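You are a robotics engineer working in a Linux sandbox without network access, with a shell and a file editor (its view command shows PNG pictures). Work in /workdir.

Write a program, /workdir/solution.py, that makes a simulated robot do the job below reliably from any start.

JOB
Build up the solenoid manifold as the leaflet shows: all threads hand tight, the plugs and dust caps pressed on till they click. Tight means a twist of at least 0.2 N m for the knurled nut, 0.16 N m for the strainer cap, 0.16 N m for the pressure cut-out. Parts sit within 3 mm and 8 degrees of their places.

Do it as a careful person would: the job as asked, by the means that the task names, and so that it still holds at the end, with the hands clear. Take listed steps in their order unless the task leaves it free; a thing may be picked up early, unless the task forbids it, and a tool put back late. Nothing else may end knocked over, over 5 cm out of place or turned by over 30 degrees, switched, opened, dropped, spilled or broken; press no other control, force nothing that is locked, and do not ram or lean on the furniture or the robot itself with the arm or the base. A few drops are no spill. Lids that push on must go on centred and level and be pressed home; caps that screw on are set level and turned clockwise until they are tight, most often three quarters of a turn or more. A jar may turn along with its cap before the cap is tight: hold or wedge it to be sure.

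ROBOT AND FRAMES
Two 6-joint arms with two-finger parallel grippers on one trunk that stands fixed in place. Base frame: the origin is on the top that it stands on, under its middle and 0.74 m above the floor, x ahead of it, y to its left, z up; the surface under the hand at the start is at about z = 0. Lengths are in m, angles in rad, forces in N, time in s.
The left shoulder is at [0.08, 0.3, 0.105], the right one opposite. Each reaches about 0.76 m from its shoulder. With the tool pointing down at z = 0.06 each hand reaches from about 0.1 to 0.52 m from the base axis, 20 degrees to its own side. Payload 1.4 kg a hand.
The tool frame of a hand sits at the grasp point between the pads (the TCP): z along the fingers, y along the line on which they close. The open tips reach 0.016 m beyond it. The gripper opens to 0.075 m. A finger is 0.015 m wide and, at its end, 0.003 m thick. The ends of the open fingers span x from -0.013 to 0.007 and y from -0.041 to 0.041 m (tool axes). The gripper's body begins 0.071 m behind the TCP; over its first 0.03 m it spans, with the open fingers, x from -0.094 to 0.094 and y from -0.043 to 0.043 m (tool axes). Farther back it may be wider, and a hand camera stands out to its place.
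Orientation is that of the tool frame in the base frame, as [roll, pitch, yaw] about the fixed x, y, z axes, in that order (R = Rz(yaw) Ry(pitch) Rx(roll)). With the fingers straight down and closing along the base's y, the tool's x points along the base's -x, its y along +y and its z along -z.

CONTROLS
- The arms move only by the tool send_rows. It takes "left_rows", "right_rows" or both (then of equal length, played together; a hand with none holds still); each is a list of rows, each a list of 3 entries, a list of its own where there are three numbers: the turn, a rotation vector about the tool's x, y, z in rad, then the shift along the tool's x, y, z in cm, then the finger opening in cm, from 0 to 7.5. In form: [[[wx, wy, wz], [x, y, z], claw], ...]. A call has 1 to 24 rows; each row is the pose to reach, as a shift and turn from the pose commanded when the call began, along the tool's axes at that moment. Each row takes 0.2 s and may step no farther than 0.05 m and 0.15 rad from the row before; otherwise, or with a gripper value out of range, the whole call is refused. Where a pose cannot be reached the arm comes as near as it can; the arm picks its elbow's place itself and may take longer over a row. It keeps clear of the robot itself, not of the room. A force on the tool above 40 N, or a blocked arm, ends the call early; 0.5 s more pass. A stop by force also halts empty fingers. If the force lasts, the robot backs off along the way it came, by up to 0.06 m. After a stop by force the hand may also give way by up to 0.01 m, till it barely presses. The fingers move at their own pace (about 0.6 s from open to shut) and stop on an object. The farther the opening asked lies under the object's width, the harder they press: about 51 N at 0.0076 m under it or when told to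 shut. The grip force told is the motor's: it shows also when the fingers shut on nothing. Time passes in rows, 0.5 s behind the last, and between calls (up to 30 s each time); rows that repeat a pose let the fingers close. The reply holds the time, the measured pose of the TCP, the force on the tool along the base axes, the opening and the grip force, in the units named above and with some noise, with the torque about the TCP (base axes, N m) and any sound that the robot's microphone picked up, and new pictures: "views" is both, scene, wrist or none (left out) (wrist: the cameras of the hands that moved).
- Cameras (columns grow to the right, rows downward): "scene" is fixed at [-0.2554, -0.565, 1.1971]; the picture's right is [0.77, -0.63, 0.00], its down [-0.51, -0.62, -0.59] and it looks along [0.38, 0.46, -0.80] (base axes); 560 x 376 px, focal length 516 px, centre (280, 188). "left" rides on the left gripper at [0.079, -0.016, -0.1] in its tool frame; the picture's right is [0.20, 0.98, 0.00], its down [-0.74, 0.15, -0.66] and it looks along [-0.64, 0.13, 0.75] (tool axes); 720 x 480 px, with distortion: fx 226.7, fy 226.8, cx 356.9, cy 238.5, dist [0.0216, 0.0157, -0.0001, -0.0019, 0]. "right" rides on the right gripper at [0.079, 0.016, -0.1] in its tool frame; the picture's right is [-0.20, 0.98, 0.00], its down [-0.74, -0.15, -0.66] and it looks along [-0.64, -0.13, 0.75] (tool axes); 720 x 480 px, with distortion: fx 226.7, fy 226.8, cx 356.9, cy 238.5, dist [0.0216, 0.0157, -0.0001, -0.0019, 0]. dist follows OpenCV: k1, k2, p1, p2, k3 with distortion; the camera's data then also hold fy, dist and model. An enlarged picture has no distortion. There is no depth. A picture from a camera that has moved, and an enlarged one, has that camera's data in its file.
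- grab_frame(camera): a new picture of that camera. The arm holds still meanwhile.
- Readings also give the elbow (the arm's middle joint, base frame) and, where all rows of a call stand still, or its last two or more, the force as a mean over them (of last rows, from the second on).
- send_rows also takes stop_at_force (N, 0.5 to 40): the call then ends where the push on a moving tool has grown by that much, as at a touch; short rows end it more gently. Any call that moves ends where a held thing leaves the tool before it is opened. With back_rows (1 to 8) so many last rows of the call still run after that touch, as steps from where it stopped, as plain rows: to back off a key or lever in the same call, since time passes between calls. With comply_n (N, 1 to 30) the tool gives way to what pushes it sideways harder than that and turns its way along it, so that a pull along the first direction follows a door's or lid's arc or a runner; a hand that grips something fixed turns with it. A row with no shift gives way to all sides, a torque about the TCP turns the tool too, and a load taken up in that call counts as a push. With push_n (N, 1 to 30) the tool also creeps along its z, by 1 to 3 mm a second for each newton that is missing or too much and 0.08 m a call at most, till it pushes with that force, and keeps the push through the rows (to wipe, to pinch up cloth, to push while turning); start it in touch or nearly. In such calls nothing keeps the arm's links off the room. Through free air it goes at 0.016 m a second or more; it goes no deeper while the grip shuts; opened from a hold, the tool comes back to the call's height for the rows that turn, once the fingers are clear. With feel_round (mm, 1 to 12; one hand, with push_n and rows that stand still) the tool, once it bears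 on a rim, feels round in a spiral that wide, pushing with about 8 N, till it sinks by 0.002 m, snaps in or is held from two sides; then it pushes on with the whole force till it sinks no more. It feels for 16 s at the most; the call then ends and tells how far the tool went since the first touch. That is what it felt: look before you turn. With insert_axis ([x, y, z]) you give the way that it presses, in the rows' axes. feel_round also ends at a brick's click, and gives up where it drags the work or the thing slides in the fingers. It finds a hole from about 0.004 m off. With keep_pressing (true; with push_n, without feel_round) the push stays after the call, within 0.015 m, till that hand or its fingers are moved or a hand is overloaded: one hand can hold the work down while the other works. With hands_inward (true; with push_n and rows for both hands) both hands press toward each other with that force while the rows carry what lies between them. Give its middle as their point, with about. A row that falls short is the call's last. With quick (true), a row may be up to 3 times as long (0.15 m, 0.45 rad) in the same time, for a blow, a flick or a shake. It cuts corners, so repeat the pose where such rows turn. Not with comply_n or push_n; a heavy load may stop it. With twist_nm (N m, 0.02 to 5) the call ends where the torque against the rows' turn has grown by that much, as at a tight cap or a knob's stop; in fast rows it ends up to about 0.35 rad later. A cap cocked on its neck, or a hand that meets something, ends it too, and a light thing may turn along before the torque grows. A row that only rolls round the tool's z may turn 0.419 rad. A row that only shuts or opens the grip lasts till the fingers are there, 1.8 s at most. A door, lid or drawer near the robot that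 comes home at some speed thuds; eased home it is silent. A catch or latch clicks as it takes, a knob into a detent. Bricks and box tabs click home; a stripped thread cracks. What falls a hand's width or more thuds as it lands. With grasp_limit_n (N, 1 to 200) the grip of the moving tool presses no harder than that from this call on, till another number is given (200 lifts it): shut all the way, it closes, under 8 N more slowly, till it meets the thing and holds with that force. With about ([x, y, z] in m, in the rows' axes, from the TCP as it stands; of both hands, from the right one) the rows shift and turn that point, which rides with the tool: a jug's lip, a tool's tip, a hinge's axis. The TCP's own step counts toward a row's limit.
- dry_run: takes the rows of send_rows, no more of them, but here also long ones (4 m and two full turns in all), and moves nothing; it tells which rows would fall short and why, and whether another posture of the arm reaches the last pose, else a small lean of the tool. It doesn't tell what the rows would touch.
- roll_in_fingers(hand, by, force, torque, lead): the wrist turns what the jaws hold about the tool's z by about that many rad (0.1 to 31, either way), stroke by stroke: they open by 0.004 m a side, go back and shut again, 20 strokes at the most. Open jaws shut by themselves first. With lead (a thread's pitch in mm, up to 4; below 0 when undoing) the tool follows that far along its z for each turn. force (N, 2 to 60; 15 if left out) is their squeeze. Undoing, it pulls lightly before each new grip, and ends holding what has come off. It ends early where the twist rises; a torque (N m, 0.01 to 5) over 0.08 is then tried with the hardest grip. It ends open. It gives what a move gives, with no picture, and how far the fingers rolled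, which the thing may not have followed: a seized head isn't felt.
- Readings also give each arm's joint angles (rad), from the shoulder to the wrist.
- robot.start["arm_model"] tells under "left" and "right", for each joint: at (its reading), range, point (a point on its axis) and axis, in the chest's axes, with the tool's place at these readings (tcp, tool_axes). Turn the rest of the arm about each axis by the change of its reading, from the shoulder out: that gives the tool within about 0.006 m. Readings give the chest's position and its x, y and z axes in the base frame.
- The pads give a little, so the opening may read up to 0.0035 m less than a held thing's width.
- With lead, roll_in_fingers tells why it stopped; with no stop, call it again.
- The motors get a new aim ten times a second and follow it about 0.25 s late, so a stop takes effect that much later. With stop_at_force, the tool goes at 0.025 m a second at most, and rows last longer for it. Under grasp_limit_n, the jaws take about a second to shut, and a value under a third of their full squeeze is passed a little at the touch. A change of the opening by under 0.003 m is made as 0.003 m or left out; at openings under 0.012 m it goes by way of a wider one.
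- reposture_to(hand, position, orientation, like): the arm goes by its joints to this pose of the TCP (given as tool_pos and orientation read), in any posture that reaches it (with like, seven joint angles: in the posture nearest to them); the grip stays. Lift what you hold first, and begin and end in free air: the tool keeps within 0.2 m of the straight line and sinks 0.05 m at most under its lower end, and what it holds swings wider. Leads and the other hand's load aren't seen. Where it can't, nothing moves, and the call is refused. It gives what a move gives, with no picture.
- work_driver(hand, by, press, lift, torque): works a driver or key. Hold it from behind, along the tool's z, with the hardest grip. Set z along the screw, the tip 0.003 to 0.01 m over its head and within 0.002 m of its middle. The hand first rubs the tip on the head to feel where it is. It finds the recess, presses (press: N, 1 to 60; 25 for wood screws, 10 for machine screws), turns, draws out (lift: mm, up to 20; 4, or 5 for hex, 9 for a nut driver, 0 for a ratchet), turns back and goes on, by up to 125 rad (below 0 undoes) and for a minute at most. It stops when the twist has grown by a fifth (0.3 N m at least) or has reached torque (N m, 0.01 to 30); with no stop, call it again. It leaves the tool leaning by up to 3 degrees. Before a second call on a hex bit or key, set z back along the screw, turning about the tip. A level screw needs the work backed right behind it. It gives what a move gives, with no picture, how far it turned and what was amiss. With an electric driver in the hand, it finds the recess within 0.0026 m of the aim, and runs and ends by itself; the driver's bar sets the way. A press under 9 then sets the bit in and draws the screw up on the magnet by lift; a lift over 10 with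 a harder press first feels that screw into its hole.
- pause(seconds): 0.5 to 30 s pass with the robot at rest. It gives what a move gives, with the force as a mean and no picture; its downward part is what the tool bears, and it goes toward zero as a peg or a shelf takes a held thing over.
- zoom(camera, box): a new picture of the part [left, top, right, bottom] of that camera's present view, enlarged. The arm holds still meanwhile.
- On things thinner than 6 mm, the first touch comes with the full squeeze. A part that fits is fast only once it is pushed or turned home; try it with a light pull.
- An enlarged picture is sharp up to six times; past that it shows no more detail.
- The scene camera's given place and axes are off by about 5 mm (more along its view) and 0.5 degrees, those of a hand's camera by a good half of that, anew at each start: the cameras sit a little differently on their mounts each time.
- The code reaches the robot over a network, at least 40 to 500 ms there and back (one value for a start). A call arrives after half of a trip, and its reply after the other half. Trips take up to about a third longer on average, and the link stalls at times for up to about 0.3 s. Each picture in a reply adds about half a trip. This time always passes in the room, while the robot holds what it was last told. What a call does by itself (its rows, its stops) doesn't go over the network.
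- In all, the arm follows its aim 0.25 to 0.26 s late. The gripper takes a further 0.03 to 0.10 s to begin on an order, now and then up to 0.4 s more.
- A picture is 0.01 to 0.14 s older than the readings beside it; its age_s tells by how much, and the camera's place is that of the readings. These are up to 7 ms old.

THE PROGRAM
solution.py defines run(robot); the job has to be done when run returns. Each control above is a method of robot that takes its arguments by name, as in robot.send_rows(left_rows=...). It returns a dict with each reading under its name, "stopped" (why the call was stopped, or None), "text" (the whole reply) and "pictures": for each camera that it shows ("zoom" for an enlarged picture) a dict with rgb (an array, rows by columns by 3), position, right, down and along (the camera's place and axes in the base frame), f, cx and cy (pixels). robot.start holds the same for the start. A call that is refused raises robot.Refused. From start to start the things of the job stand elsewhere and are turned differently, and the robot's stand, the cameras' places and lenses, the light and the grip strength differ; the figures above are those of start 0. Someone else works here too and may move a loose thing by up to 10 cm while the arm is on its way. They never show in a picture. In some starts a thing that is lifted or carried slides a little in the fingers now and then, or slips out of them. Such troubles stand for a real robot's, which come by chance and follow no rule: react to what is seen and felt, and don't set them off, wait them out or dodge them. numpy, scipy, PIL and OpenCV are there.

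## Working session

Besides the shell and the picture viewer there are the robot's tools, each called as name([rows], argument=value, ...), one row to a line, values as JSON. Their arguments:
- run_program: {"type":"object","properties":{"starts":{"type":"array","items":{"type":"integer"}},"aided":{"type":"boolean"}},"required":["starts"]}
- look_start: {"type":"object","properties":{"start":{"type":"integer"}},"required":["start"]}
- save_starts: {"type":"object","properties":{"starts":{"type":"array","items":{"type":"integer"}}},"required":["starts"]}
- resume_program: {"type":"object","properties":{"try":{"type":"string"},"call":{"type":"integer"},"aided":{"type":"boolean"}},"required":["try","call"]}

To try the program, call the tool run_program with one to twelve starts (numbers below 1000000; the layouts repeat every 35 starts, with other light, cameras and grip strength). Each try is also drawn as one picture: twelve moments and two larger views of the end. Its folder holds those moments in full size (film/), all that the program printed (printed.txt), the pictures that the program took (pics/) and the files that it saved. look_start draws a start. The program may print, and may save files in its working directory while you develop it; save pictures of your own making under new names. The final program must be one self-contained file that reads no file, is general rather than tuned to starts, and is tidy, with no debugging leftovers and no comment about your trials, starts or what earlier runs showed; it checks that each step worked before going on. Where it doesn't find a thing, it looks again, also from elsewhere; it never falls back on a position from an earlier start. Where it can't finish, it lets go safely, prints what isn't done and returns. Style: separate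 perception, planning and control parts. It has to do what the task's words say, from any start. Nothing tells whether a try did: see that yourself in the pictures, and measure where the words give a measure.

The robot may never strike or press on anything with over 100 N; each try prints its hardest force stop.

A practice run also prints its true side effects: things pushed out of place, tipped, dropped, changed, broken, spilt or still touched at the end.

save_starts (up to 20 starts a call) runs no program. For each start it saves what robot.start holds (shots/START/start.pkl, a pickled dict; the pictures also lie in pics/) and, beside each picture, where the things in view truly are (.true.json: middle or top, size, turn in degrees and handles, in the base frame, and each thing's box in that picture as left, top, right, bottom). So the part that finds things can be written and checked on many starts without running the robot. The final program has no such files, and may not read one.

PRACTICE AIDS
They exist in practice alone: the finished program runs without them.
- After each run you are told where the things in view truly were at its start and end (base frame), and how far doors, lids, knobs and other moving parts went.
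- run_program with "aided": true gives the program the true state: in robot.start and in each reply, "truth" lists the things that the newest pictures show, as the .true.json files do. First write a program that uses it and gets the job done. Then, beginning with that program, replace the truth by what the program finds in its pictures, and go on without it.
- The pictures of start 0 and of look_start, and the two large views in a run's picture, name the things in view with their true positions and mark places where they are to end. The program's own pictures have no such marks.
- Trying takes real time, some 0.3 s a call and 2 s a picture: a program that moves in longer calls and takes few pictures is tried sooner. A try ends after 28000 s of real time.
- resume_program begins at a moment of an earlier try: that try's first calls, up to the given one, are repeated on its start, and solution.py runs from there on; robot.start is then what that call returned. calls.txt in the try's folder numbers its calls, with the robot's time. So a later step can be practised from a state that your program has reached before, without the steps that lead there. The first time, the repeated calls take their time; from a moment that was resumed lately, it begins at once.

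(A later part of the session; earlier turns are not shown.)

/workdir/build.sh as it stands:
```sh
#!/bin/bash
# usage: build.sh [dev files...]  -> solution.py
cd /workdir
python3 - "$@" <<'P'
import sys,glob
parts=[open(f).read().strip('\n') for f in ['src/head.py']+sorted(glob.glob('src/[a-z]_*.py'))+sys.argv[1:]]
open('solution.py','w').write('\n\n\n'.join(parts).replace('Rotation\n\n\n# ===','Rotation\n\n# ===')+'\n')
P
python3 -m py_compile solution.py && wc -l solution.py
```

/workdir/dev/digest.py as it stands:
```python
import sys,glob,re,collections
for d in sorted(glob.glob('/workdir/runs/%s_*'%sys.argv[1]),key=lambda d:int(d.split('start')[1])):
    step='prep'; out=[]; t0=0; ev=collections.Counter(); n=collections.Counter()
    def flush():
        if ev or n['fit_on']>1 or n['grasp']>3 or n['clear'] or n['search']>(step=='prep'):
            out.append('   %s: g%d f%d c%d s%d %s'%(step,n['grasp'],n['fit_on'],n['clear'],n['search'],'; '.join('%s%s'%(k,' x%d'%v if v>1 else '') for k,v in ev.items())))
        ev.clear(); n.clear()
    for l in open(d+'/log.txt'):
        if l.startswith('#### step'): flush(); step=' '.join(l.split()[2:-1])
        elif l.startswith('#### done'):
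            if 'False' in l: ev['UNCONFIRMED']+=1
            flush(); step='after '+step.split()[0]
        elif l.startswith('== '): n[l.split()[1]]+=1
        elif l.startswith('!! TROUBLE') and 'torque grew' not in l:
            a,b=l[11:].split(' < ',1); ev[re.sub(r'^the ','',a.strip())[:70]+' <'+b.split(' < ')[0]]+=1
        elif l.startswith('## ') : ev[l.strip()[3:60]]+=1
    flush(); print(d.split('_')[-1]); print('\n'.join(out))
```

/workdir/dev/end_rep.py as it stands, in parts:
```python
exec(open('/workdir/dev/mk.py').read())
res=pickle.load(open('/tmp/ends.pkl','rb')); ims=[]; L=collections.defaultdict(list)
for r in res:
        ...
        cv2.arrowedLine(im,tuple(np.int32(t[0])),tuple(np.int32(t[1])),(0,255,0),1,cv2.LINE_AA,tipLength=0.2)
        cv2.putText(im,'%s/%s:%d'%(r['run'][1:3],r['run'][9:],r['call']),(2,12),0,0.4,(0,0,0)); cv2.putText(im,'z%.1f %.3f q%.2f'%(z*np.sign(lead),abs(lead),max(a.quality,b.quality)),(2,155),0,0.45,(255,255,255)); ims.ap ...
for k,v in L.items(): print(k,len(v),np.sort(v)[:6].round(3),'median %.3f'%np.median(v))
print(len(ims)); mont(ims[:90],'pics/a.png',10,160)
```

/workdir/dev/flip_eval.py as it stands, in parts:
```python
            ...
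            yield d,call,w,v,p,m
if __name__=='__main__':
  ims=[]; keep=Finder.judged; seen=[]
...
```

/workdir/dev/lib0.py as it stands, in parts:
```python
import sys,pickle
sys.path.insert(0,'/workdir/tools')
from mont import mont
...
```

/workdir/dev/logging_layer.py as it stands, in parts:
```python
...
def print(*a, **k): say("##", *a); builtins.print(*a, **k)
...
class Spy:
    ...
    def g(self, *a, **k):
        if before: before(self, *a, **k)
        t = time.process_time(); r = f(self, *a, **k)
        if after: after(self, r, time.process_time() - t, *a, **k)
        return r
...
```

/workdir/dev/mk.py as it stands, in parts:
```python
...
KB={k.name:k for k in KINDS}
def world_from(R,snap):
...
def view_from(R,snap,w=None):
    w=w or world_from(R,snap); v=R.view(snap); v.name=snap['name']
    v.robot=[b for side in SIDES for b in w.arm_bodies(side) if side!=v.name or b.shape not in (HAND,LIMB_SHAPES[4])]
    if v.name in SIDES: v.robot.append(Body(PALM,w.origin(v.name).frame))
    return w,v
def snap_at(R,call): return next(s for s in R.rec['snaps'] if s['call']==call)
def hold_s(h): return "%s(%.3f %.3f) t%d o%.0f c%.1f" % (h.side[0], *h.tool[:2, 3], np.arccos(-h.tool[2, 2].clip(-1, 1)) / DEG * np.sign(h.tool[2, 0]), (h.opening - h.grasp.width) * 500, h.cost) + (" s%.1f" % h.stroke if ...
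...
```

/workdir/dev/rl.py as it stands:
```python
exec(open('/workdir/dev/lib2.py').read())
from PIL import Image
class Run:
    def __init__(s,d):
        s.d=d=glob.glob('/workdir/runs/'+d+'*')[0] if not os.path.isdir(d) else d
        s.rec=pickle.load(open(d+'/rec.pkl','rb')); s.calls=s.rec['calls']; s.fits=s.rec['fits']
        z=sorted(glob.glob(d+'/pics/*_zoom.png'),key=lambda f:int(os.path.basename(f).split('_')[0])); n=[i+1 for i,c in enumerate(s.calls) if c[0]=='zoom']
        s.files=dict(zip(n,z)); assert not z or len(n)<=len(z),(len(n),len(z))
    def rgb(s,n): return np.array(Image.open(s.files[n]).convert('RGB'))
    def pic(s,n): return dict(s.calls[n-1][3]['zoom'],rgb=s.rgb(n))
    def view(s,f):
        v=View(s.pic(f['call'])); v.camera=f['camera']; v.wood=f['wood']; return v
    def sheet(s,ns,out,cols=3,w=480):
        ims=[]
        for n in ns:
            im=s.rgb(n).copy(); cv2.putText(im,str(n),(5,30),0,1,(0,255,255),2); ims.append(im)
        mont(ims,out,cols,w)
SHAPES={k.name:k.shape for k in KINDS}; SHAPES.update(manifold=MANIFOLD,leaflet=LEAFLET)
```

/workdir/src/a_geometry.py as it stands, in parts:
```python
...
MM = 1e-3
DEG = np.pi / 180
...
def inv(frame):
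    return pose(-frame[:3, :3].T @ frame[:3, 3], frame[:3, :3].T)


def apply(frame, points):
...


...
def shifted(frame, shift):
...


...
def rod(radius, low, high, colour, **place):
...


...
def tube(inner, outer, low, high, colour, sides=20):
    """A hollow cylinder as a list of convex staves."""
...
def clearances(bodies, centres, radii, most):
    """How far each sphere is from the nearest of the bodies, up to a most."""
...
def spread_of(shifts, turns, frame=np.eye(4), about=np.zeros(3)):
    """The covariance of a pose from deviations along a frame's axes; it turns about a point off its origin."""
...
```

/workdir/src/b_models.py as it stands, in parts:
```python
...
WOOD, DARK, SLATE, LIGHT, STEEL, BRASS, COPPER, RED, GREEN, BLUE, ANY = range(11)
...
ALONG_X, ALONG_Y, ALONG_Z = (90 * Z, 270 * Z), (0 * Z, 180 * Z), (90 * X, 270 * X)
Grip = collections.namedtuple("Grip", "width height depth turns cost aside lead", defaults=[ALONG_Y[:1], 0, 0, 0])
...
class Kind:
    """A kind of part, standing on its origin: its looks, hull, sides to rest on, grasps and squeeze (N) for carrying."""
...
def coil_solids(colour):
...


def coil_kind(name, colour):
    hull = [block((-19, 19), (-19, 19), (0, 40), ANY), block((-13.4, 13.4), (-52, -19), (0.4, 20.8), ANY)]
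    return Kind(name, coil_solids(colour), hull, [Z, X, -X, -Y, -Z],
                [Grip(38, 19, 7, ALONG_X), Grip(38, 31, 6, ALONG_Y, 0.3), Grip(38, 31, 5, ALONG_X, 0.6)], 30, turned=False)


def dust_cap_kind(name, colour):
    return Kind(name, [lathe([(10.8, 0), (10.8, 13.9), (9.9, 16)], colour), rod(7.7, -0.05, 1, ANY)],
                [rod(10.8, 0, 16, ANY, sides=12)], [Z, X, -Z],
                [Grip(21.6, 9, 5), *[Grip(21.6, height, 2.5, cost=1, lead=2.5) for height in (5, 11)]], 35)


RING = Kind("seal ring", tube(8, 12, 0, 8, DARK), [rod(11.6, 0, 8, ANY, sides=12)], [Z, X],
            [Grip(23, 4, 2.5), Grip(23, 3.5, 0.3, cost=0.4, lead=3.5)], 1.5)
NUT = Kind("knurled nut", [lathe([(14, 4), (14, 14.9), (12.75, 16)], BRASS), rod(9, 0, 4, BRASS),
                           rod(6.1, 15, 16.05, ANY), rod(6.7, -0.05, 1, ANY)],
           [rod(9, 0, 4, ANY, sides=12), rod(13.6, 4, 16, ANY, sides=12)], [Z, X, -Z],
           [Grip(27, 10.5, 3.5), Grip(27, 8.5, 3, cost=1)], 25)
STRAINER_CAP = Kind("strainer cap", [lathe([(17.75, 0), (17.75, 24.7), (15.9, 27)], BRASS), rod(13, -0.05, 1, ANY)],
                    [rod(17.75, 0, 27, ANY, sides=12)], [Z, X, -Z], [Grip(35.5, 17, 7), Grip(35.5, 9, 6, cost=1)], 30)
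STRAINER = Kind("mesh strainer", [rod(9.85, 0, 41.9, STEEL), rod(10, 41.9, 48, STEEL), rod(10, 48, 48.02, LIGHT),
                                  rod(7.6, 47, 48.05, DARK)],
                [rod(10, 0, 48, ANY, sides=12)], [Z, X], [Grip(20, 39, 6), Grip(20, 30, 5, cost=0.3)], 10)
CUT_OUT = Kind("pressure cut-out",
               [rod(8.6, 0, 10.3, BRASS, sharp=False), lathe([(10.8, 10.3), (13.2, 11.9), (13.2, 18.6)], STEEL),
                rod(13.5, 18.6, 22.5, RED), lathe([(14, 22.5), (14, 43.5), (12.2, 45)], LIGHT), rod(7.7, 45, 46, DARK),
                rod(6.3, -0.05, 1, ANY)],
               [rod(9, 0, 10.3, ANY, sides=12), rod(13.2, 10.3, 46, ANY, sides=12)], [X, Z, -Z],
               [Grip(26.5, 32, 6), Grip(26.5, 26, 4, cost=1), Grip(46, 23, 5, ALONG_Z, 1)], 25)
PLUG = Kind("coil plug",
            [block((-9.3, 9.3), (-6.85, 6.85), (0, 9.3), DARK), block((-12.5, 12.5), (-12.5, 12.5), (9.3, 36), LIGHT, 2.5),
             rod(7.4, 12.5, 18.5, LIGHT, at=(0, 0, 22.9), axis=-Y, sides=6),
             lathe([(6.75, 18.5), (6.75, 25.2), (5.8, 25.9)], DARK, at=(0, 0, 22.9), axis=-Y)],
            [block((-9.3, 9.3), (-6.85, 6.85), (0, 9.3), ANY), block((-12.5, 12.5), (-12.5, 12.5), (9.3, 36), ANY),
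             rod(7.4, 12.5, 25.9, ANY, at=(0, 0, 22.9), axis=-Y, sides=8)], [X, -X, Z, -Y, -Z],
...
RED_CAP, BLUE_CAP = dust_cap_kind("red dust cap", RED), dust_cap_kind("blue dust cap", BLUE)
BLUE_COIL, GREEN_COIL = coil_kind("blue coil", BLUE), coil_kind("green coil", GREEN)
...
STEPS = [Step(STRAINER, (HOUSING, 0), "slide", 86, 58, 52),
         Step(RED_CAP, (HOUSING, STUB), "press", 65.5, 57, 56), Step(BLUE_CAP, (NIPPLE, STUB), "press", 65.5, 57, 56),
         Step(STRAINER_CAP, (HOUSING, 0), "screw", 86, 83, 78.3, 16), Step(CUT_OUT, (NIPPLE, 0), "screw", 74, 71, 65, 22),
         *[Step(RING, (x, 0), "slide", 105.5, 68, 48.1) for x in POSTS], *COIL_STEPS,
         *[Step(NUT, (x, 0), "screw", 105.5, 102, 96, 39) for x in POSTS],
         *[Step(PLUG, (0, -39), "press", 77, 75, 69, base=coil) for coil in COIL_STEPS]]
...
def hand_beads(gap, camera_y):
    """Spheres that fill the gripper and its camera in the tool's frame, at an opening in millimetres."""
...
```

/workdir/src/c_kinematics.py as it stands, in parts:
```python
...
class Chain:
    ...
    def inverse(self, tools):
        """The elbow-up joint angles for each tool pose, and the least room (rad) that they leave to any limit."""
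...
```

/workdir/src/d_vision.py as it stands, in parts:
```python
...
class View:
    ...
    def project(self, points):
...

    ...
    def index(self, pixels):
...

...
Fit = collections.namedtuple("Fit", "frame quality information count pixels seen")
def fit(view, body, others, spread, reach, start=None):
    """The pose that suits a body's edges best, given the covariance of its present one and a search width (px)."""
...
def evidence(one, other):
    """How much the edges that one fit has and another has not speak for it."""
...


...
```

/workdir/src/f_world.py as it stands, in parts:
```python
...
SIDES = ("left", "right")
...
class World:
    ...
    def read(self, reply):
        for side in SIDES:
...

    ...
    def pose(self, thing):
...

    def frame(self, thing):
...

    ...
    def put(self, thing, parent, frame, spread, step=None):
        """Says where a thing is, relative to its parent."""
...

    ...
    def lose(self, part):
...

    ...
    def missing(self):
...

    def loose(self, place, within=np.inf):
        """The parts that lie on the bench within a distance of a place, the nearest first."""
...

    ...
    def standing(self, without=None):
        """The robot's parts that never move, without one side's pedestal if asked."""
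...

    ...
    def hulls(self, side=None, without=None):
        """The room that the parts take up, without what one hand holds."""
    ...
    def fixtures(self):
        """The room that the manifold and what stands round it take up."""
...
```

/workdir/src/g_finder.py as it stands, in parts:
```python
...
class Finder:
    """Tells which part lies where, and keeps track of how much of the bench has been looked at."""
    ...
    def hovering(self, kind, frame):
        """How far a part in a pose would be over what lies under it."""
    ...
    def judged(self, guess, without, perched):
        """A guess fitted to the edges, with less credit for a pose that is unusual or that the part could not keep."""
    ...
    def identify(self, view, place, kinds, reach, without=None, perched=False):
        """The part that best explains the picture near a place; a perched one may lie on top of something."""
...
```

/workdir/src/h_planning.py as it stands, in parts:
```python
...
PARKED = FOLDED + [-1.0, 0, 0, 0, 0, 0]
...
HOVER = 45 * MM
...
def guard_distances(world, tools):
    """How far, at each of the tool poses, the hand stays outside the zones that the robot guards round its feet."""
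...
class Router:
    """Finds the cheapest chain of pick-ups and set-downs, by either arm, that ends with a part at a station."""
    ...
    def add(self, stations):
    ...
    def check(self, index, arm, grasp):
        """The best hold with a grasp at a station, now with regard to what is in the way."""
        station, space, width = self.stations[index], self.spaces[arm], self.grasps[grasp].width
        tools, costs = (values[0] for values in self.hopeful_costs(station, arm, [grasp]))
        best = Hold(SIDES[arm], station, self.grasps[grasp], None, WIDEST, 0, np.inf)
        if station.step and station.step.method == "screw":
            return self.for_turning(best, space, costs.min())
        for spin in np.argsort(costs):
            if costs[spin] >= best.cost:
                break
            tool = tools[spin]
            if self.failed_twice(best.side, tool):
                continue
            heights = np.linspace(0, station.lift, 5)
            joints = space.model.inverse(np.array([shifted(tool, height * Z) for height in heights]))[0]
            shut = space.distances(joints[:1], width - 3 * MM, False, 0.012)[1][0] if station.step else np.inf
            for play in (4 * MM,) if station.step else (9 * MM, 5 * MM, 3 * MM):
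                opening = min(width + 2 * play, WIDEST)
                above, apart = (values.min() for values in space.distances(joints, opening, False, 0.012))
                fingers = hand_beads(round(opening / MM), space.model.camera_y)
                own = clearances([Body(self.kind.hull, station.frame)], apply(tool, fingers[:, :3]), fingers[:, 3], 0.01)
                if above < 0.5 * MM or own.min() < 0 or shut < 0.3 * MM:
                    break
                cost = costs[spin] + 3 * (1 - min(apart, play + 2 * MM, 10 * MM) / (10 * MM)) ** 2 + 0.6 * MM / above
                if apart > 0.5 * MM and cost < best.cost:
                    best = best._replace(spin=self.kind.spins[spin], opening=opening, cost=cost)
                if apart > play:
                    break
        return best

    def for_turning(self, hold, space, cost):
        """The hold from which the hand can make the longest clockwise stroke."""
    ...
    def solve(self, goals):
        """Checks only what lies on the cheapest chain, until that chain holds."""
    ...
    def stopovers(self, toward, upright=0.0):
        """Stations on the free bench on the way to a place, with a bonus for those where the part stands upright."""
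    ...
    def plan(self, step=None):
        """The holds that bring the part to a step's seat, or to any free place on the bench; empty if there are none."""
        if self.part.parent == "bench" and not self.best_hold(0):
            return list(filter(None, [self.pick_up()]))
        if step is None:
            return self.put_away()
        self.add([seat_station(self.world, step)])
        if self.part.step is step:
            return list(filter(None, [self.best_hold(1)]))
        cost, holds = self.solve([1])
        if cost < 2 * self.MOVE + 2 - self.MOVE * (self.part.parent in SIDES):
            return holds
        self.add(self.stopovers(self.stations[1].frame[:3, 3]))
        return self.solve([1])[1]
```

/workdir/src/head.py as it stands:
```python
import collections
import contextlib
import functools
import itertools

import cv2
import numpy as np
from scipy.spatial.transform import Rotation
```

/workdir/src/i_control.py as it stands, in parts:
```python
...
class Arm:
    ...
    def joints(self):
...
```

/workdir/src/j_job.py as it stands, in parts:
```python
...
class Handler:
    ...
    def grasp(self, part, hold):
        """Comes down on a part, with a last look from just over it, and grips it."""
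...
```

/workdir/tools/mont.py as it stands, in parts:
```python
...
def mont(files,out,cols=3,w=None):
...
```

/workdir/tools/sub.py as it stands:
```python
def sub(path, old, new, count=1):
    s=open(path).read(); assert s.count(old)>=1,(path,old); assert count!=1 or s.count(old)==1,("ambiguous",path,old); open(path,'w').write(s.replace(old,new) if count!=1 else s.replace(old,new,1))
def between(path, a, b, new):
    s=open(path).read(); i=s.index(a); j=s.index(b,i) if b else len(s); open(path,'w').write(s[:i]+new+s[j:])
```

```bash
cd /workdir && ./build.sh dev/logging_layer.py && cat > /tmp/t2.py <<'EOF'
exec(open('/workdir/dev/mk.py').read())
R=Run('036_start82'); got=[]
def spy(self,found,part,perched):
    middle=pose(found.kind.hull.middle)
    sw=self.judged(found._replace(frame=found.frame@middle@pose(turn=np.pi*Y)@inv(middle)),part,perched); got.append((found,sw)); return found
Finder.right_way_round=spy; ims=[]
for call,m in ((415,(237,445,13)),(465,(291,444,13)),(508,(291,444,13))):
    w,v=view_from(R,snap_at(R,call)); m=np.array(m)*MM
    for p in w.loose(m,0.012): w.lose(p)
    class E: world=w
    Finder(E).identify(v,m,[STRAINER_CAP],0.012); a,b=got[-1]
    for x,y in ((a,b),(b,a)):
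        print(call,x.frame[2,:3].round(2),x.flat,'q %.2f'%x.quality,'ev %.3f'%evidence(x.fit,y.fit),x.fit.count)
        q=v.project(m); h=110; A=np.array([[240/h,0,240-q[0]*240/h],[0,240/h,240-q[1]*240/h]]); im=cv2.warpAffine(v.rgb,A,(480,480),flags=cv2.INTER_CUBIC)
        for p,s in zip(x.fit.pixels,x.fit.seen): cv2.circle(im,tuple(np.int32(A@np.r_[p,1])),2,(int(255*(1-s)),int(255*s),255*int(s<0.3)),-1)
        ims.append(im)
mont([ims[k] for k in (0,2,4,1,3,5)],'pics/a.png',3,480)
EOF
python3 /tmp/t2.py
```

```text
2670 solution.py
415 [0. 0. 1.] True q 0.78 ev 0.068 301
415 [-0.  0. -1.] True q 0.45 ev -0.040 313
465 [ 0.09 -0.08  0.99] False q 0.63 ev 0.037 268
465 [-0.08 -0.07 -0.99] False q 0.42 ev 0.010 327
508 [0. 0. 1.] True q 0.79 ev 0.015 308
508 [-0.  0. -1.] True q 0.55 ev -0.006 321
```

View /workdir/pics/a.png

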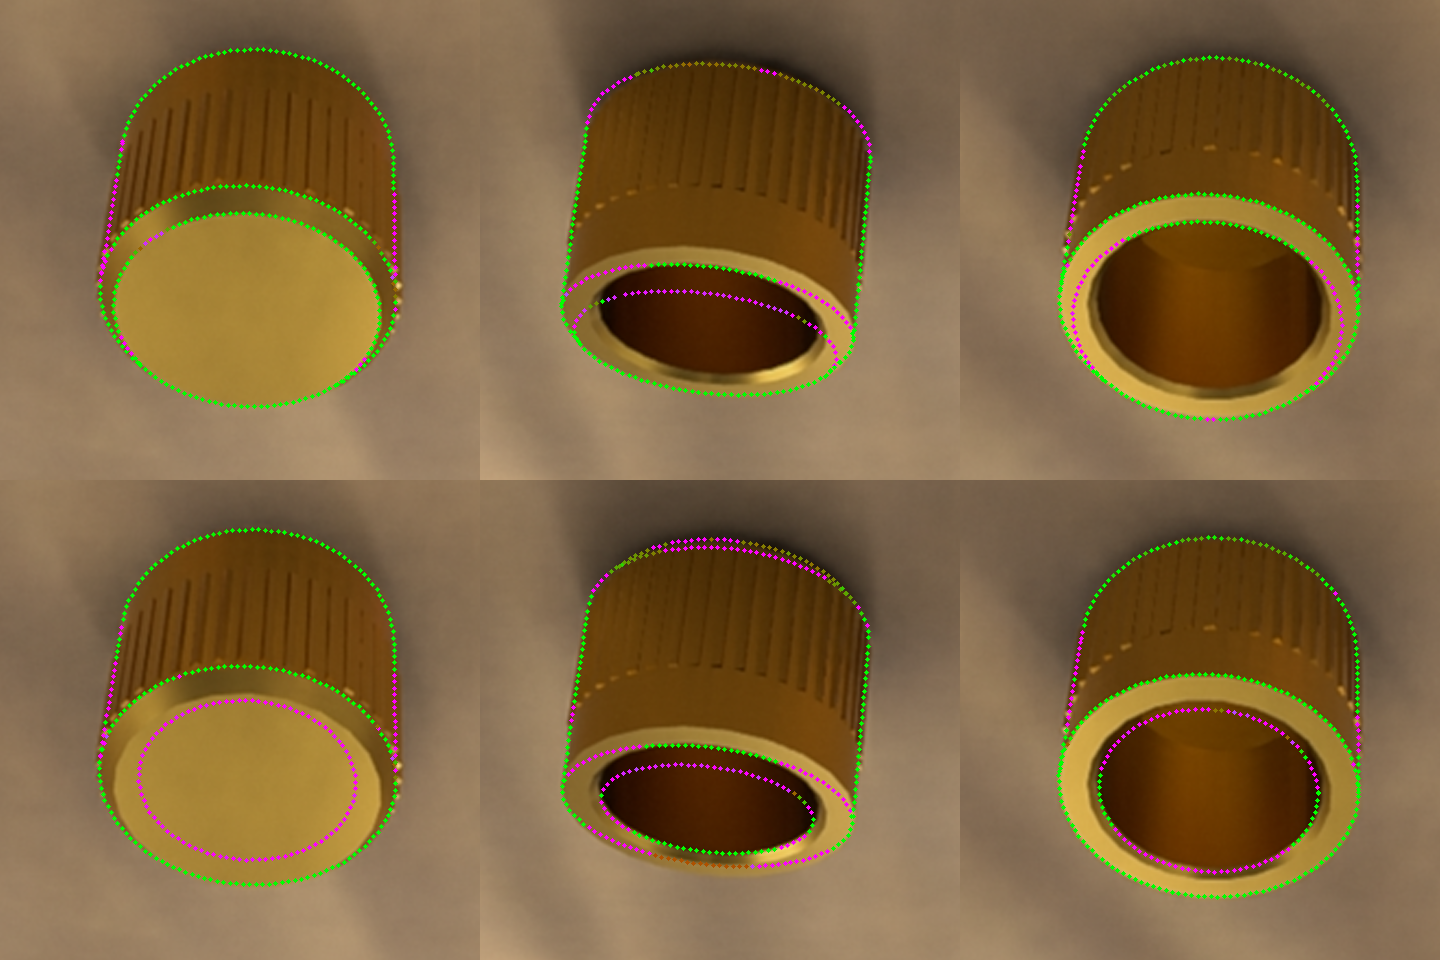

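```bash
cd /workdir && cat > /tmp/e2.py <<'EOF'
import sys; sys.path.insert(0,'/workdir/tools')
from sub import *
sub('src/b_models.py','rod(13, -0.05, 1, ANY)],','rod(14.2, -0.05, 1, ANY)],')
sub('src/b_models.py','''    return Kind(name, coil_solids(colour), hull, [Z, X, -X, -Y, -Z],
                [Grip(38, 19, 7, ALONG_X), Grip(38, 31, 6, ALONG_Y, 0.3), Grip(38, 31, 5, ALONG_X, 0.6)], 30, turned=False)''','''    grips = [Grip(38, 19, 7, ALONG_X), Grip(38, 31, 6, ALONG_Y, 0.3), Grip(38, 31, 5, ALONG_X, 0.6),
             Grip(40, 20, 9, ALONG_Z, 0.6)]
    return Kind(name, coil_solids(colour), hull, [Z, X, -X, -Y, -Z], grips, 30, turned=False)''')
sub('src/h_planning.py','''                if above < 0.5 * MM or own.min() < 0 or shut < 0.3 * MM:''','''                if above < 0.5 * MM or (own.min() < 0 and not in_hand) or shut < 0.3 * MM:''')
sub('src/h_planning.py','''            return self.for_turning(best, space, costs.min())
''','''            return self.for_turning(best, space, costs.min())
        in_hand = self.part.parent in SIDES and grasp >= len(self.kind.grasps)
''')
EOF
python3 /tmp/e2.py && ./build.sh dev/logging_layer.py && python3 /tmp/t2.py; nproc; python3 - <<'EOF'
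import pickle
R=pickle.load(open('/workdir/runs/036_start82/rec.pkl','rb'))
T=R['calls'][450][2].get('truth') or R['calls'][451][2].get('truth')
T=T.get('things',[]) if isinstance(T,dict) else T
print(T[:2])
EOF
time python3 dev/end_eval.py cap,nut,strainer,cut-out 036 031 032
```

```text
2672 solution.py
415 [0. 0. 1.] True q 0.78 ev 0.032 301
415 [-0.  0. -1.] True q 0.53 ev -0.029 323
465 [ 0.  0. -1.] True q 0.68 ev 0.074 339
465 [0. 0. 1.] True q 0.55 ev -0.019 272
508 [ 0.  0. -1.] True q 0.82 ev 0.068 330
508 [0. 0. 1.] True q 0.79 ev -0.016 308
2
[{'name': 'valve coil', 'centre': [0.33, 0.618, 0.02], 'size': [0.038, 0.071, 0.04], 'yaw': 86.0, 'tilt': 0, 'foot_top_z': [0.0, 0.04]}, {'name': 'seal ring', 'centre': [0.436, 0.681, 0.004], 'size': [0.023, 0.023, 0.008], 'yaw': 26.0, 'tilt': 0, 'foot_top_z': [0.0, 0.008]}]
356
real	2m24.995s
user	4m41.661s
sys	0m0.439s
```

```bash
cd /workdir && cat > dev/end_rep2.py <<'EOF'
exec(open('/workdir/dev/mk.py').read())
res=pickle.load(open('/tmp/ends.pkl','rb')); ims=[]; L=collections.defaultdict(list); RR={}
def truth(r):
    R=RR.setdefault(r['run'],None) or Run(r['run']); RR[r['run']]=R; K=KB[r['kind']]; m=apply(r['a'][0],K.hull.middle)
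    for c in R.calls[max(r['call']-2,0):r['call']+1][::-1]:
        T=c[2].get('truth') or []; T=T.get('things',[]) if isinstance(T,dict) else T
        for t in T:
            if t['name'] in r['kind'] and 'centre' in t and np.linalg.norm(t['centre']-m)<0.02: return t
for r in res:
    a,b=Fit(*r['a'][1]),Fit(*r['b'][1]); lead=evidence(a,b)-evidence(b,a); z=r['a'][0][2,2]; t=truth(r)
    tz=np.cos(t['tilt']*DEG) if t and 'cut' not in r['kind'] else 0
    if abs(tz)>0.7 and r['cam']!='scene': L[r['kind'],'up' if tz>0 else 'down'].append(lead*np.sign(z*tz))
    if r['cam']!='scene' and ((abs(tz)>0.7 and lead*np.sign(z*tz)<0.02) or (abs(tz)<=0.7 and (abs(lead)<0.03 or lead<0))):
        im=r['im'].copy(); t=r['tops'][:2] if lead>0 else r['tops'][2:]
        cv2.arrowedLine(im,tuple(np.int32(t[0])),tuple(np.int32(t[1])),(0,255,0),1,cv2.LINE_AA,tipLength=0.2)
        cv2.putText(im,'%s/%s:%d'%(r['run'][1:3],r['run'][9:],r['call']),(2,12),0,0.4,(0,0,0)); cv2.putText(im,'z%.1f %.3f q%.2f'%(z*np.sign(lead),abs(lead),max(a.quality,b.quality)),(2,155),0,0.45,(255,255,255)); ims.append(im)
for k,v in sorted(L.items()): print(k,len(v),np.sort(v)[:6].round(3),'median %.3f'%np.median(v))
print(len(ims)); mont(ims[:90],'pics/a.png',10,160)
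EOF
python3 dev/end_rep2.py
```

```text
('blue dust cap', 'down') 6 [0.035 0.038 0.051 0.107 0.107 0.109] median 0.079
('blue dust cap', 'up') 16 [0.051 0.052 0.054 0.055 0.081 0.086] median 0.097
('knurled nut', 'down') 5 [0.044 0.05  0.051 0.071 0.08 ] median 0.051
('knurled nut', 'up') 40 [0.05  0.07  0.077 0.08  0.081 0.094] median 0.120
('red dust cap', 'down') 1 [0.094] median 0.094
('red dust cap', 'up') 35 [0.061 0.07  0.075 0.078 0.079 0.079] median 0.095
('strainer cap', 'down') 15 [0.075 0.081 0.081 0.082 0.082 0.083] median 0.085
('strainer cap', 'up') 21 [0.043 0.059 0.061 0.068 0.072 0.077] median 0.101
41
```

View /workdir/pics/a.png

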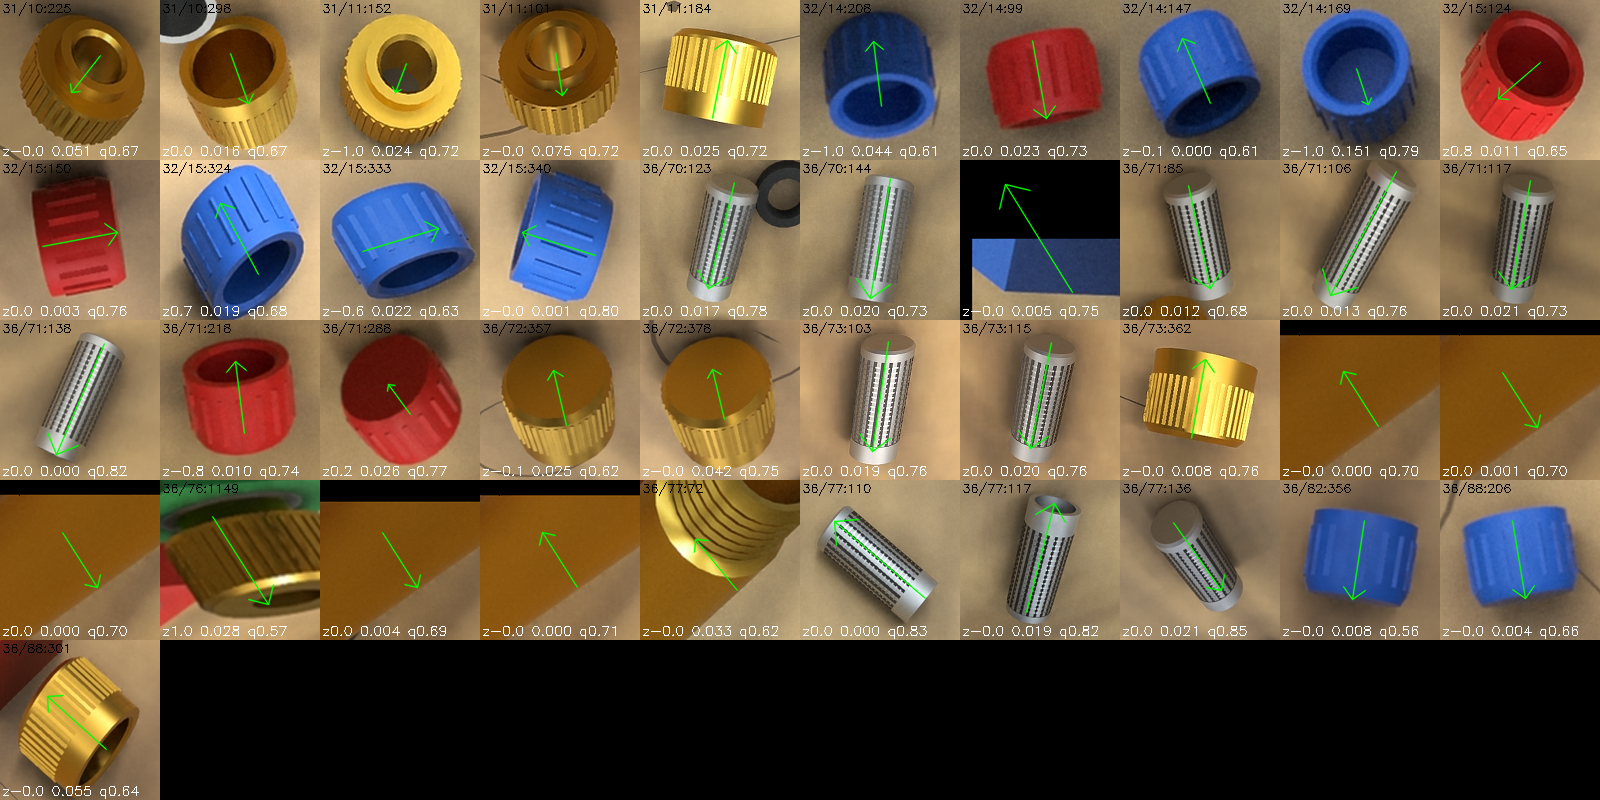

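```bash
cd /workdir && python3 - <<'EOF'
import sys; sys.path.insert(0,'/workdir/tools')
from sub import *
sub('src/b_models.py','[rod(10, 0, 48, ANY, sides=12)], [Z, X],','[rod(10, 0, 48, ANY, sides=12)], [Z, X, -Z],')
EOF
./build.sh dev/logging_layer.py && cat > dev/drop_sim.py <<'EOF'
exec(open('/workdir/dev/mk.py').read())
import multiprocessing as mp
RS=[Run(d) for d in sorted(glob.glob('/workdir/runs/033_*'))[:8]]
for R in RS: R.rec={k:R.rec[k] for k in ('start','end')}; R.calls=R.fits=None
def setup(name,seed):
    rng=np.random.default_rng(seed); kind=KB[name]; R=RS[seed%len(RS)]
    w=world_from(R,R.rec['end']); w.joints={s:PARKED.copy() for s in SIDES}
    steps=[s for s in STEPS if s.kind is kind]; step=steps[rng.integers(len(steps))]
    for p in w.parts:
        if p.parent and (not p.step or STEPS.index(p.step)>=STEPS.index(step)): w.lose(p)
    p=next(p for p in w.missing() if p.kind is kind)
    class E: world=w
    while True:
        at=apply(w.frame(w.manifold),np.r_[rng.normal()*0.2,-0.06+rng.normal()*0.08,0])*(1,1,0); k=rng.integers(len(kind.rests))
        f=pose(at,rng.uniform(0,2*np.pi)*Z)@kind.rests[k]; f=shifted(f,-Finder(E).hovering(kind,f)*Z)
        c=apply(f,np.r_[kind.hull.corners,[kind.hull.middle]])+1*MM*Z
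        if clearances([*w.hulls(),*w.fixtures(),*w.standing()],c,np.zeros(len(c)),0.01).min()>0.5*MM and at[0]>0.1: break
    w.put(p,'bench',f,spread_of(MM,DEG)); return w,p,step,k
def trial(a):
    w,p,step,k=setup(*a); at=w.middle(p); t=time.time(); log=[]; ok=False
    for n in range(14):
        H=Router(w,p).plan(step) or (p.parent in SIDES and Router(w,p).plan(None))
        if not H: break
        h=H[0]; log.append(' '.join(hold_s(h).split()[2::2])); g=guard_distances(w,np.array([h.tool,shifted(h.tool,h.station.lift*Z)])).min()
        if g<-0.012: log.append('GUARD')
        if p.parent=='bench': w.put(p,h.side,inv(h.grasp.frame),spread_of(MM,DEG)); p.grasp=h.grasp; w.joints[h.side]=w.models[h.side].inverse(shifted(h.tool,HOVER*Z)[None])[0][0]
        elif h.station.step: ok=True; break
        else: w.put(p,'bench',shifted(h.station.frame,-apply(h.station.frame,p.kind.hull.corners)[:,2].min()*Z),spread_of(MM,DEG))
    return dict(a=a,ok=ok and 'GUARD' not in log,rest=p.kind.rests[k][2,:3].round()+0,at=(at/MM).round(),local=(apply(inv(w.frame(w.manifold)),at)/MM).round(),log=log,t=time.time()-t)
if __name__=='__main__':
    n=int(sys.argv[1]); names=sys.argv[2:] or [k.name for k in (GREEN_COIL,RING,NUT,RED_CAP,STRAINER_CAP,STRAINER,CUT_OUT,PLUG)]
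    with mp.Pool(2) as P:
        for name in names:
            res=P.map(trial,[(name,s) for s in range(n)],1)
            print(name,'ok',sum(r['ok'] for r in res),'of',n,'moves',np.bincount([len(r['log'])//2 for r in res]),'cpu max %.0f'%max(r['t'] for r in res),flush=True)
            for r in res:
                if not r['ok'] or max(float(l.split()[1][1:]) for l in r['log'])>7: print('  ','ok' if r['ok'] else 'FAIL',r['a'][1],r['rest'],r['at'],r['local'][:2],' | '.join(r['log'])[:120],flush=True)
EOF
export OMP_NUM_THREADS=1 OPENBLAS_NUM_THREADS=1; time timeout 570 python3 dev/drop_sim.py 40 "green coil" "seal ring" "knurled nut"
```

```text
2672 solution.py
green coil ok 39 of 40 moves [ 1  8  7 19  5] cpu max 19
   FAIL 23 [ 0. -1.  0.] [327. 129.  44.] [121.   6.] 
seal ring ok 39 of 40 moves [ 1 28 11] cpu max 8
   ok 0 [1. 0. 0.] [171.  19.  12.] [-141. -161.] t0 c1.0 | t0 c0.4 | t-52 c2.4 | t37 c10.7
   ok 4 [1. 0. 0.] [466. 182.  20.] [-35.  73.] t-7 c1.9 | t-7 c0.3 | t-52 c2.3 | t37 c11.0
   ok 5 [1. 0. 0.] [219. 144.  12.] [-265.  -80.] t-52 c2.3 | t37 c10.7
   ok 6 [1. 0. 0.] [ 129. -619.   12.] [ 355. -264.] t0 c1.1 | t0 c0.5 | t-52 c2.5 | t37 c10.7
   ok 7 [1. 0. 0.] [253. 206.  12.] [ 60. -82.] t-52 c2.2 | t37 c11.6
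   ok 9 [1. 0. 0.] [175. 195.  12.] [  49. -193.] t-53 c5.8 | t37 c10.8
   ok 10 [1. 0. 0.] [196. 109.  12.] [-145. -123.] t-52 c2.5 | t37 c10.7
   ok 13 [1. 0. 0.] [268. 505.  12.] [-616.   17.] t0 c1.0 | t0 c0.4 | t-52 c2.2 | t37 c10.7
   ok 14 [1. 0. 0.] [155. -62.  12.] [-196. -186.] t0 c1.1 | t0 c0.5 | t-52 c2.3 | t37 c10.8
   ok 15 [1. 0. 0.] [143. 129.  12.] [ 157. -174.] t-52 c4.6 | t37 c11.6
   FAIL 16 [1. 0. 0.] [ 395. -215.   20.] [126.  23.] 
   ok 17 [1. 0. 0.] [261. 164.  12.] [  68. -103.] t0 c1.0 | t0 c0.2 | t-52 c2.3 | t37 c10.9
   ok 21 [1. 0. 0.] [ 173. -434.   12.] [ 302. -203.] t0 c1.1 | t0 c0.3 | t-52 c2.3 | t37 c10.7
   ok 23 [1. 0. 0.] [273. 219.  12.] [ 44. -65.] t-52 c2.4 | t37 c10.8
   ok 27 [1. 0. 0.] [246. -53.  12.] [173. -73.] t0 c1.0 | t0 c0.6 | t-52 c2.3 | t37 c10.7
   ok 28 [1. 0. 0.] [304. 155.  12.] [ 26. -78.] t-52 c2.3 | t37 c10.8
   ok 33 [1. 0. 0.] [436. 525.  12.] [-314.   20.] t-7 c1.1 | t-7 c0.4 | t-52 c2.3 | t37 c10.9
   ok 37 [1. 0. 0.] [158. -39.  12.] [ -92. -165.] t-52 c2.3 | t37 c10.8
   ok 39 [1. 0. 0.] [289. 200.  12.] [ 59. -45.] t15 c2.8 | t15 c0.4 | t-52 c2.4 | t37 c10.9
knurled nut ok 37 of 40 moves [ 3 12  8 15  2] cpu max 17
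   FAIL 16 [1. 0. 0.] [ 395. -215.   22.] [126.  23.] 
   ok 23 [ 0.  0. -1.] [273. 219.   8.] [ 44. -65.] t29 c7.8 | t29 c1.0 | t37 c3.2 | t-52 c1.4 | t-52 c2.2 | t37 c1.0 | t0 c1.1 | t0 c1.3
   FAIL 38 [1. 0. 0.] [ 323. -271.   14.] [ 28. -38.] 
   FAIL 39 [1. 0. 0.] [289. 200.  14.] [ 59. -45.] 
real	5m9.689s
user	9m56.922s
sys	0m0.592s
```

```bash
cd /workdir && cat > /tmp/t3.py <<'EOF'
import sys; sys.argv=['x']; __name__='m'
exec(open('/workdir/dev/drop_sim.py').read())
hand=hand_beads(40,-16)
for gi in range(2):
    print([(int(np.arccos(-g.frame[2,2])/DEG*np.sign(g.frame[2,0])),round(((apply(g.frame,hand[:,:3])[:,2]-hand[:,3]).min())/MM,1)) for g in RING.grasps[48*gi:48*gi+48] if g.frame[2,2]<-0.45])
for h in (3.5,4.3):
    RING.grasps=Kind("r", tube(8, 12, 0, 8, DARK), [rod(11.6, 0, 8, ANY, sides=12)], [Z, X],[Grip(23, 4, 2.5), Grip(23, h, 0.3, cost=0.4, lead=3.5)], 1.5).grasps
    for s in (0,5,7): print(h,trial(('seal ring',s))['log'])
for a in (('green coil',23),('knurled nut',16),('knurled nut',38),('knurled nut',39)):
    w,p,step,k=setup(*a); why(w,p,top=2)
EOF
python3 /tmp/t3.py 2>&1 | sed 's/np.float64//g' | cut -c1-260
```

```text
[(-59, (-26.9)), (-52, (-7.7)), (-45, (-2.2)), (-37, (-1.7)), (-29, (-1.2)), (-22, (-0.5)), (-14, (0.1)), (-7, (0.9)), (0, (1.6)), (7, (0.8)), (14, (-0.1)), (22, (-0.9)), (29, (-1.6)), (37, (-2.2)), (45, (-17.2)), (52, (-32.5)), (59, (-47.4))]
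[(-59, (-23.3)), (-52, (-4.1)), (-45, (1.3)), (-37, (1.6)), (-29, (2.0)), (-22, (2.3)), (-14, (2.7)), (-7, (3.0)), (0, (3.3)), (7, (2.0)), (14, (0.6)), (22, (-0.7)), (29, (-1.9)), (37, (-3.1)), (45, (-18.6)), (52, (-34.5)), (59, (-49.9))]
3.5 ['t0 c1.0', 't0 c0.4', 't-52 c2.4', 't37 c10.7']
3.5 ['t-52 c2.3', 't37 c10.7']
3.5 ['t-52 c2.2', 't37 c11.6']
4.3 ['t0 c1.0', 't0 c0.5', 't-52 c2.3', 't37 c10.7']
4.3 ['t-52 c2.3', 't37 c10.7']
4.3 ['t-52 c2.2', 't37 c11.6']
green coil [327. 129.  44.] hopeful 71
   l w38 tilt -23 J [ 0.49  0.14  2.    0.9   1.12 -1.62] apart -3.2 above 18.3 ('pressure cut-out', 0)
   l w38 tilt -7 J [0.52 0.14 2.   0.89 1.65 1.55] apart -5.5 above 19.4 ('manifold', 1)
knurled nut [ 395. -215.   22.] hopeful 114
   r w27 tilt -21 J [0.28 0.61 1.4  1.34 1.89 1.25] apart -9.4 above 12.5 ('manifold', 0)
   r w27 tilt -21 J [0.29 0.61 1.41 1.35 1.89 1.26] apart -10.6 above 12.9 ('manifold', 0)
knurled nut [ 323. -271.   14.] hopeful 63
   r w27 tilt -52 J [ 0.02 -0.75  2.92 -0.01  1.4  -0.14] apart -9.3 above 1.5 ('green coil', 1)
   r w27 tilt -52 J [ 0.02 -0.74  2.92 -0.02  1.4  -0.14] apart -10.0 above 1.8 ('green coil', 1)
knurled nut [289. 200.  14.] hopeful 104
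   l w27 tilt -40 J [ 0.28 -0.64  2.75  0.3   1.15 -0.91] apart -7.5 above 3.1 ('red coil', 0)
   l w27 tilt -47 J [ 0.16 -0.68  2.82  0.24  0.97 -0.98] apart -8.3 above 2.4 ('green coil', 0)
```

```bash
cd /workdir && python3 - <<'EOF'
import sys; sys.path.insert(0,'/workdir/tools')
from sub import *
sub('src/h_planning.py','''        self.add(self.stopovers(self.stations[1].frame[:3, 3]))
        return self.solve([1])[1]''','''        places = self.stopovers(self.stations[1].frame[:3, 3])
        if self.kind is RING:  # A slanted hand that lays a ring flat has to let go just over the bench.
            places += [place._replace(frame=shifted(place.frame, 4 * MM * Z), cost=place.cost + 1.5)
                       for place in places if place.frame[2, 2] > 0.9]
        self.add(places)
        return self.solve([1])[1]''')
sub('src/b_models.py','Grip(23, 3.5, 0.3, cost=0.4, lead=3.5)], 1.5)','Grip(23, 3.5, 0.3, cost=0.4, lead=3.5), Grip(8, 4, 2, ALONG_Z, 2)], 1.5)')
sub('src/b_models.py','Grip(27, 8.5, 3, cost=1)], 25)','Grip(27, 8.5, 3, cost=1), Grip(16, 8, 4, ALONG_Z, 2)], 25)')
sub('src/b_models.py','''[Grip(21.6, 9, 5), *[Grip(21.6, height, 2.5, cost=1, lead=2.5) for height in (5, 11)]], 35)''','''[Grip(21.6, 9, 5), *[Grip(21.6, height, 2.5, cost=1, lead=2.5) for height in (5, 11)],
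                 Grip(16, 8, 2, ALONG_Z, 2)], 35)''')
sub('src/b_models.py','''[Z, X, -Z], [Grip(35.5, 17, 7), Grip(35.5, 9, 6, cost=1)], 30)''','''[Z, X, -Z],
                    [Grip(35.5, 17, 7), Grip(35.5, 9, 6, cost=1), Grip(27, 13.5, 0, ALONG_Z, 2)], 30)''')
EOF
./build.sh dev/logging_layer.py; export OMP_NUM_THREADS=1 OPENBLAS_NUM_THREADS=1; (python3 dev/drop_sim.py 40 "seal ring" "knurled nut" "red dust cap" "strainer cap" "mesh strainer" "pressure cut-out" "coil plug" > /tmp/ds.txt 2>&1 &) ; python3 dev/digest.py 036 | cut -c1-210 | grep -v "^ *[0-9]* [a-z -]*: g[0-9] f1 c0 s[01] dropped <_dropping_send$" | head -90
```

```text
2678 solution.py
start70
   1 mesh strainer: g6 f2 c2 s1 DROPPED mesh strainer [344. 318. 145.]; dropped <_dropping_send; mesh strainer catches on its seat <lower
   2 red dust cap: g2 f1 c0 s1 DROPPED red dust cap [426. 257. 111.]; dropped <_dropping_send
   3 blue dust cap: g1 f1 c1 s1 coil plug is not where it was <inspect
   5 pressure cut-out: g4 f1 c0 s1 DROPPED pressure cut-out [ 214. -316.   88.]; dropped <_dropping_send
   6 seal ring: g4 f1 c1 s2 DROPPED seal ring [334. 241. 139.]; dropped <_dropping_send x2; DROPPED seal ring [343. 313. 155.]
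   9 blue coil: g4 f1 c0 s1 DROPPED blue coil [328. 248. 181.]; dropped <_dropping_send
   11 red coil: g4 f0 c2 s4 DROPPED red coil [408. 233. 151.]; dropped <_dropping_send x2; no hand can get at the red coil and bring it to its place <next_hold x27; coil plug is not where it was <inspect; DROPP
start71
   1 mesh strainer: g4 f1 c0 s2 DROPPED mesh strainer [332. 381. 115.]; dropped <_dropping_send; mesh strainer is not where it was <inspect
   2 red dust cap: g6 f2 c1 s1 DROPPED red dust cap [259.  17. 145.]; dropped <_dropping_send; red dust cap catches on its seat <lower
   3 blue dust cap: g4 f1 c0 s0 arm fell short <send x2
   4 strainer cap: g5 f2 c0 s1 DROPPED strainer cap [391. 326. 127.]; dropped <_dropping_send
   8 seal ring: g4 f1 c0 s1 seal ring was not gripped well <grasp x2; DROPPED seal ring [422. 215. 126.]; dropped <_dropping_send
   9 blue coil: g3 f1 c0 s1 DROPPED blue coil [528. 455.  90.]; dropped <_dropping_send
   10 green coil: g2 f1 c0 s1 DROPPED green coil [202. 533. 173.]; dropped <_dropping_send
   11 red coil: g3 f1 c0 s1 DROPPED red coil [258. 283. 127.]; dropped <_dropping_send
   13 knurled nut: g4 f1 c0 s1 DROPPED knurled nut [ 429. -204.  154.]; dropped <_dropping_send
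   14 knurled nut: g2 f1 c0 s1 DROPPED knurled nut [ 403. -264.  150.]; dropped <_dropping_send
   16 coil plug: g4 f1 c0 s1 DROPPED coil plug [ 382. -254.   97.]; dropped <_dropping_send
   17 coil plug: g4 f1 c0 s2 DROPPED coil plug [ 335. -281.   82.]; dropped <_dropping_send
   after 17: g0 f0 c0 s0 end 3856s cpu 655
start72
   1 mesh strainer: g4 f1 c0 s1 DROPPED mesh strainer [414. 502.  95.]; dropped <_dropping_send
   2 red dust cap: g3 f1 c0 s1 DROPPED red dust cap [443.  35. 111.]; dropped <_dropping_send
   3 blue dust cap: g2 f1 c0 s1 DROPPED blue dust cap [223. -18.  81.]; dropped <_dropping_send
   4 strainer cap: g6 f1 c0 s1 DROPPED strainer cap [365. 362. 152.]; dropped <_dropping_send
   6 seal ring: g2 f1 c0 s1 DROPPED seal ring [445. 368. 147.]; dropped <_dropping_send
   10 green coil: g4 f0 c30 s1 DROPPED green coil [277. 474. 149.]; dropped <_dropping_send; arm fell short <send x2; no hand can get at the green coil and bring it to its place <next_hold x199; Gave up: no han
start73
   1 mesh strainer: g4 f1 c0 s1 DROPPED mesh strainer [288. 474. 131.]; dropped <_dropping_send
   2 red dust cap: g2 f1 c0 s1 DROPPED red dust cap [265.  -7. 139.]; dropped <_dropping_send
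   3 blue dust cap: g2 f1 c0 s1 DROPPED blue dust cap [ 155. -112.   83.]; dropped <_dropping_send
   4 strainer cap: g5 f2 c0 s1 DROPPED strainer cap [353. 359. 142.]; dropped <_dropping_send
   5 pressure cut-out: g3 f1 c0 s1 DROPPED pressure cut-out [193.   3.  89.]; dropped <_dropping_send
   8 seal ring: g2 f1 c0 s1 DROPPED seal ring [413. 377. 127.]; dropped <_dropping_send
   10 green coil: g2 f0 c33 s1 DROPPED green coil [376. 365. 169.]; dropped <_dropping_send; no hand can get at the green coil and bring it to its place <next_hold x219; Gave up: no hand can get at the green co
start76
   2 red dust cap: g2 f1 c0 s1 DROPPED red dust cap [ 503. -267.  117.]; dropped <_dropping_send
   3 blue dust cap: g2 f1 c0 s1 DROPPED blue dust cap [ 441. -383.   94.]; dropped <_dropping_send
   4 strainer cap: g2 f1 c0 s1 DROPPED strainer cap [198.  83.  85.]; dropped <_dropping_send
   6 seal ring: g2 f1 c0 s1 DROPPED seal ring [356. -95. 156.]; dropped <_dropping_send
   8 seal ring: g3 f2 c1 s1 DROPPED seal ring [180. 102.  90.]; dropped <_dropping_send; seal ring has shifted between the fingers <fit_on
   10 green coil: g2 f1 c0 s1 DROPPED green coil [ 261. -183.  139.]; dropped <_dropping_send
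   13 knurled nut: g2 f1 c0 s1 DROPPED knurled nut [ 377. -373.  160.]; dropped <_dropping_send; there is no free way <travel
   14 knurled nut: g0 f0 c0 s5 knurled nut is not where it was <inspect x2; there is no free way <travel x12; no knurled nut is to be found <choose; Gave up: no knurled nut is to be found.; Not done: part 14, t
start77
   1 mesh strainer: g5 f1 c0 s1 DROPPED mesh strainer [309.  11. 147.]; dropped <_dropping_send
   3 blue dust cap: g4 f1 c1 s2 DROPPED coil plug [ 463. -353.   70.]; dropped <_dropping_send x2; DROPPED blue dust cap [ 282. -511.   75.]
   4 strainer cap: g3 f3 c1 s1 DROPPED strainer cap [219.  72. 140.]; dropped <_dropping_send; strainer cap catches on its seat <lower x2
   8 seal ring: g2 f0 c1 s2 DROPPED seal ring [249. -74. 129.]; dropped <_dropping_send; stopped in row 10 (right hand): the held thing left the tool; the comm <send; no hand can get at the seal ring and bring 
start82
   1 mesh strainer: g4 f1 c0 s1 DROPPED mesh strainer [355. 530.  93.]; dropped <_dropping_send
   3 blue dust cap: g6 f1 c1 s2 DROPPED coil plug [232. 128.  92.]; dropped <_dropping_send x2; DROPPED blue dust cap [253. -40.  68.]
   4 strainer cap: g9 f13 c7 s1 DROPPED strainer cap [418. 415. 139.]; dropped <_dropping_send; strainer cap catches on its seat <lower x13; Gave up: the strainer cap catches on its seat.; Not done: part 4, the
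start88
   3 blue dust cap: g5 f1 c0 s2 DROPPED blue dust cap [ 291. -507.  109.]; dropped <_dropping_send; blue dust cap has moved <grasp
   4 strainer cap: g5 f1 c0 s1 DROPPED strainer cap [288.  50.  81.]; dropped <_dropping_send
   5 pressure cut-out: g4 f1 c0 s1 DROPPED pressure cut-out [ 410. -482.   80.]; dropped <_dropping_send
   6 seal ring: g3 f1 c0 s1 DROPPED seal ring [ 337. -176.  162.]; dropped <_dropping_send
   8 seal ring: g2 f1 c0 s1 DROPPED seal ring [ 254. -165.  121.]; dropped <_dropping_send
   9 blue coil: g3 f1 c0 s1 DROPPED blue coil [ 280. -107.  164.]; dropped <_dropping_send
   10 green coil: g2 f1 c0 s1 DROPPED green coil [ 355. -239.  148.]; dropped <_dropping_send
   11 red coil: g2 f1 c0 s1 DROPPED red coil [296.  76.  79.]; dropped <_dropping_send
   12 knurled nut: g6 f2 c0 s1 DROPPED knurled nut [ 417. -319.  134.]; dropped <_dropping_send
   15 coil plug: g5 f1 c0 s1 DROPPED coil plug [ 376. -189.  173.]; dropped <_dropping_send
   16 coil plug: g3 f1 c0 s0 stopped in row 2 (right hand): the force on the tool passed its limit  <send
   17 coil plug: g4 f1 c0 s1 DROPPED coil plug [ 284. -584.  101.]; dropped <_dropping_send
   after 17: g0 f0 c0 s0 end 3667s cpu 633
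```

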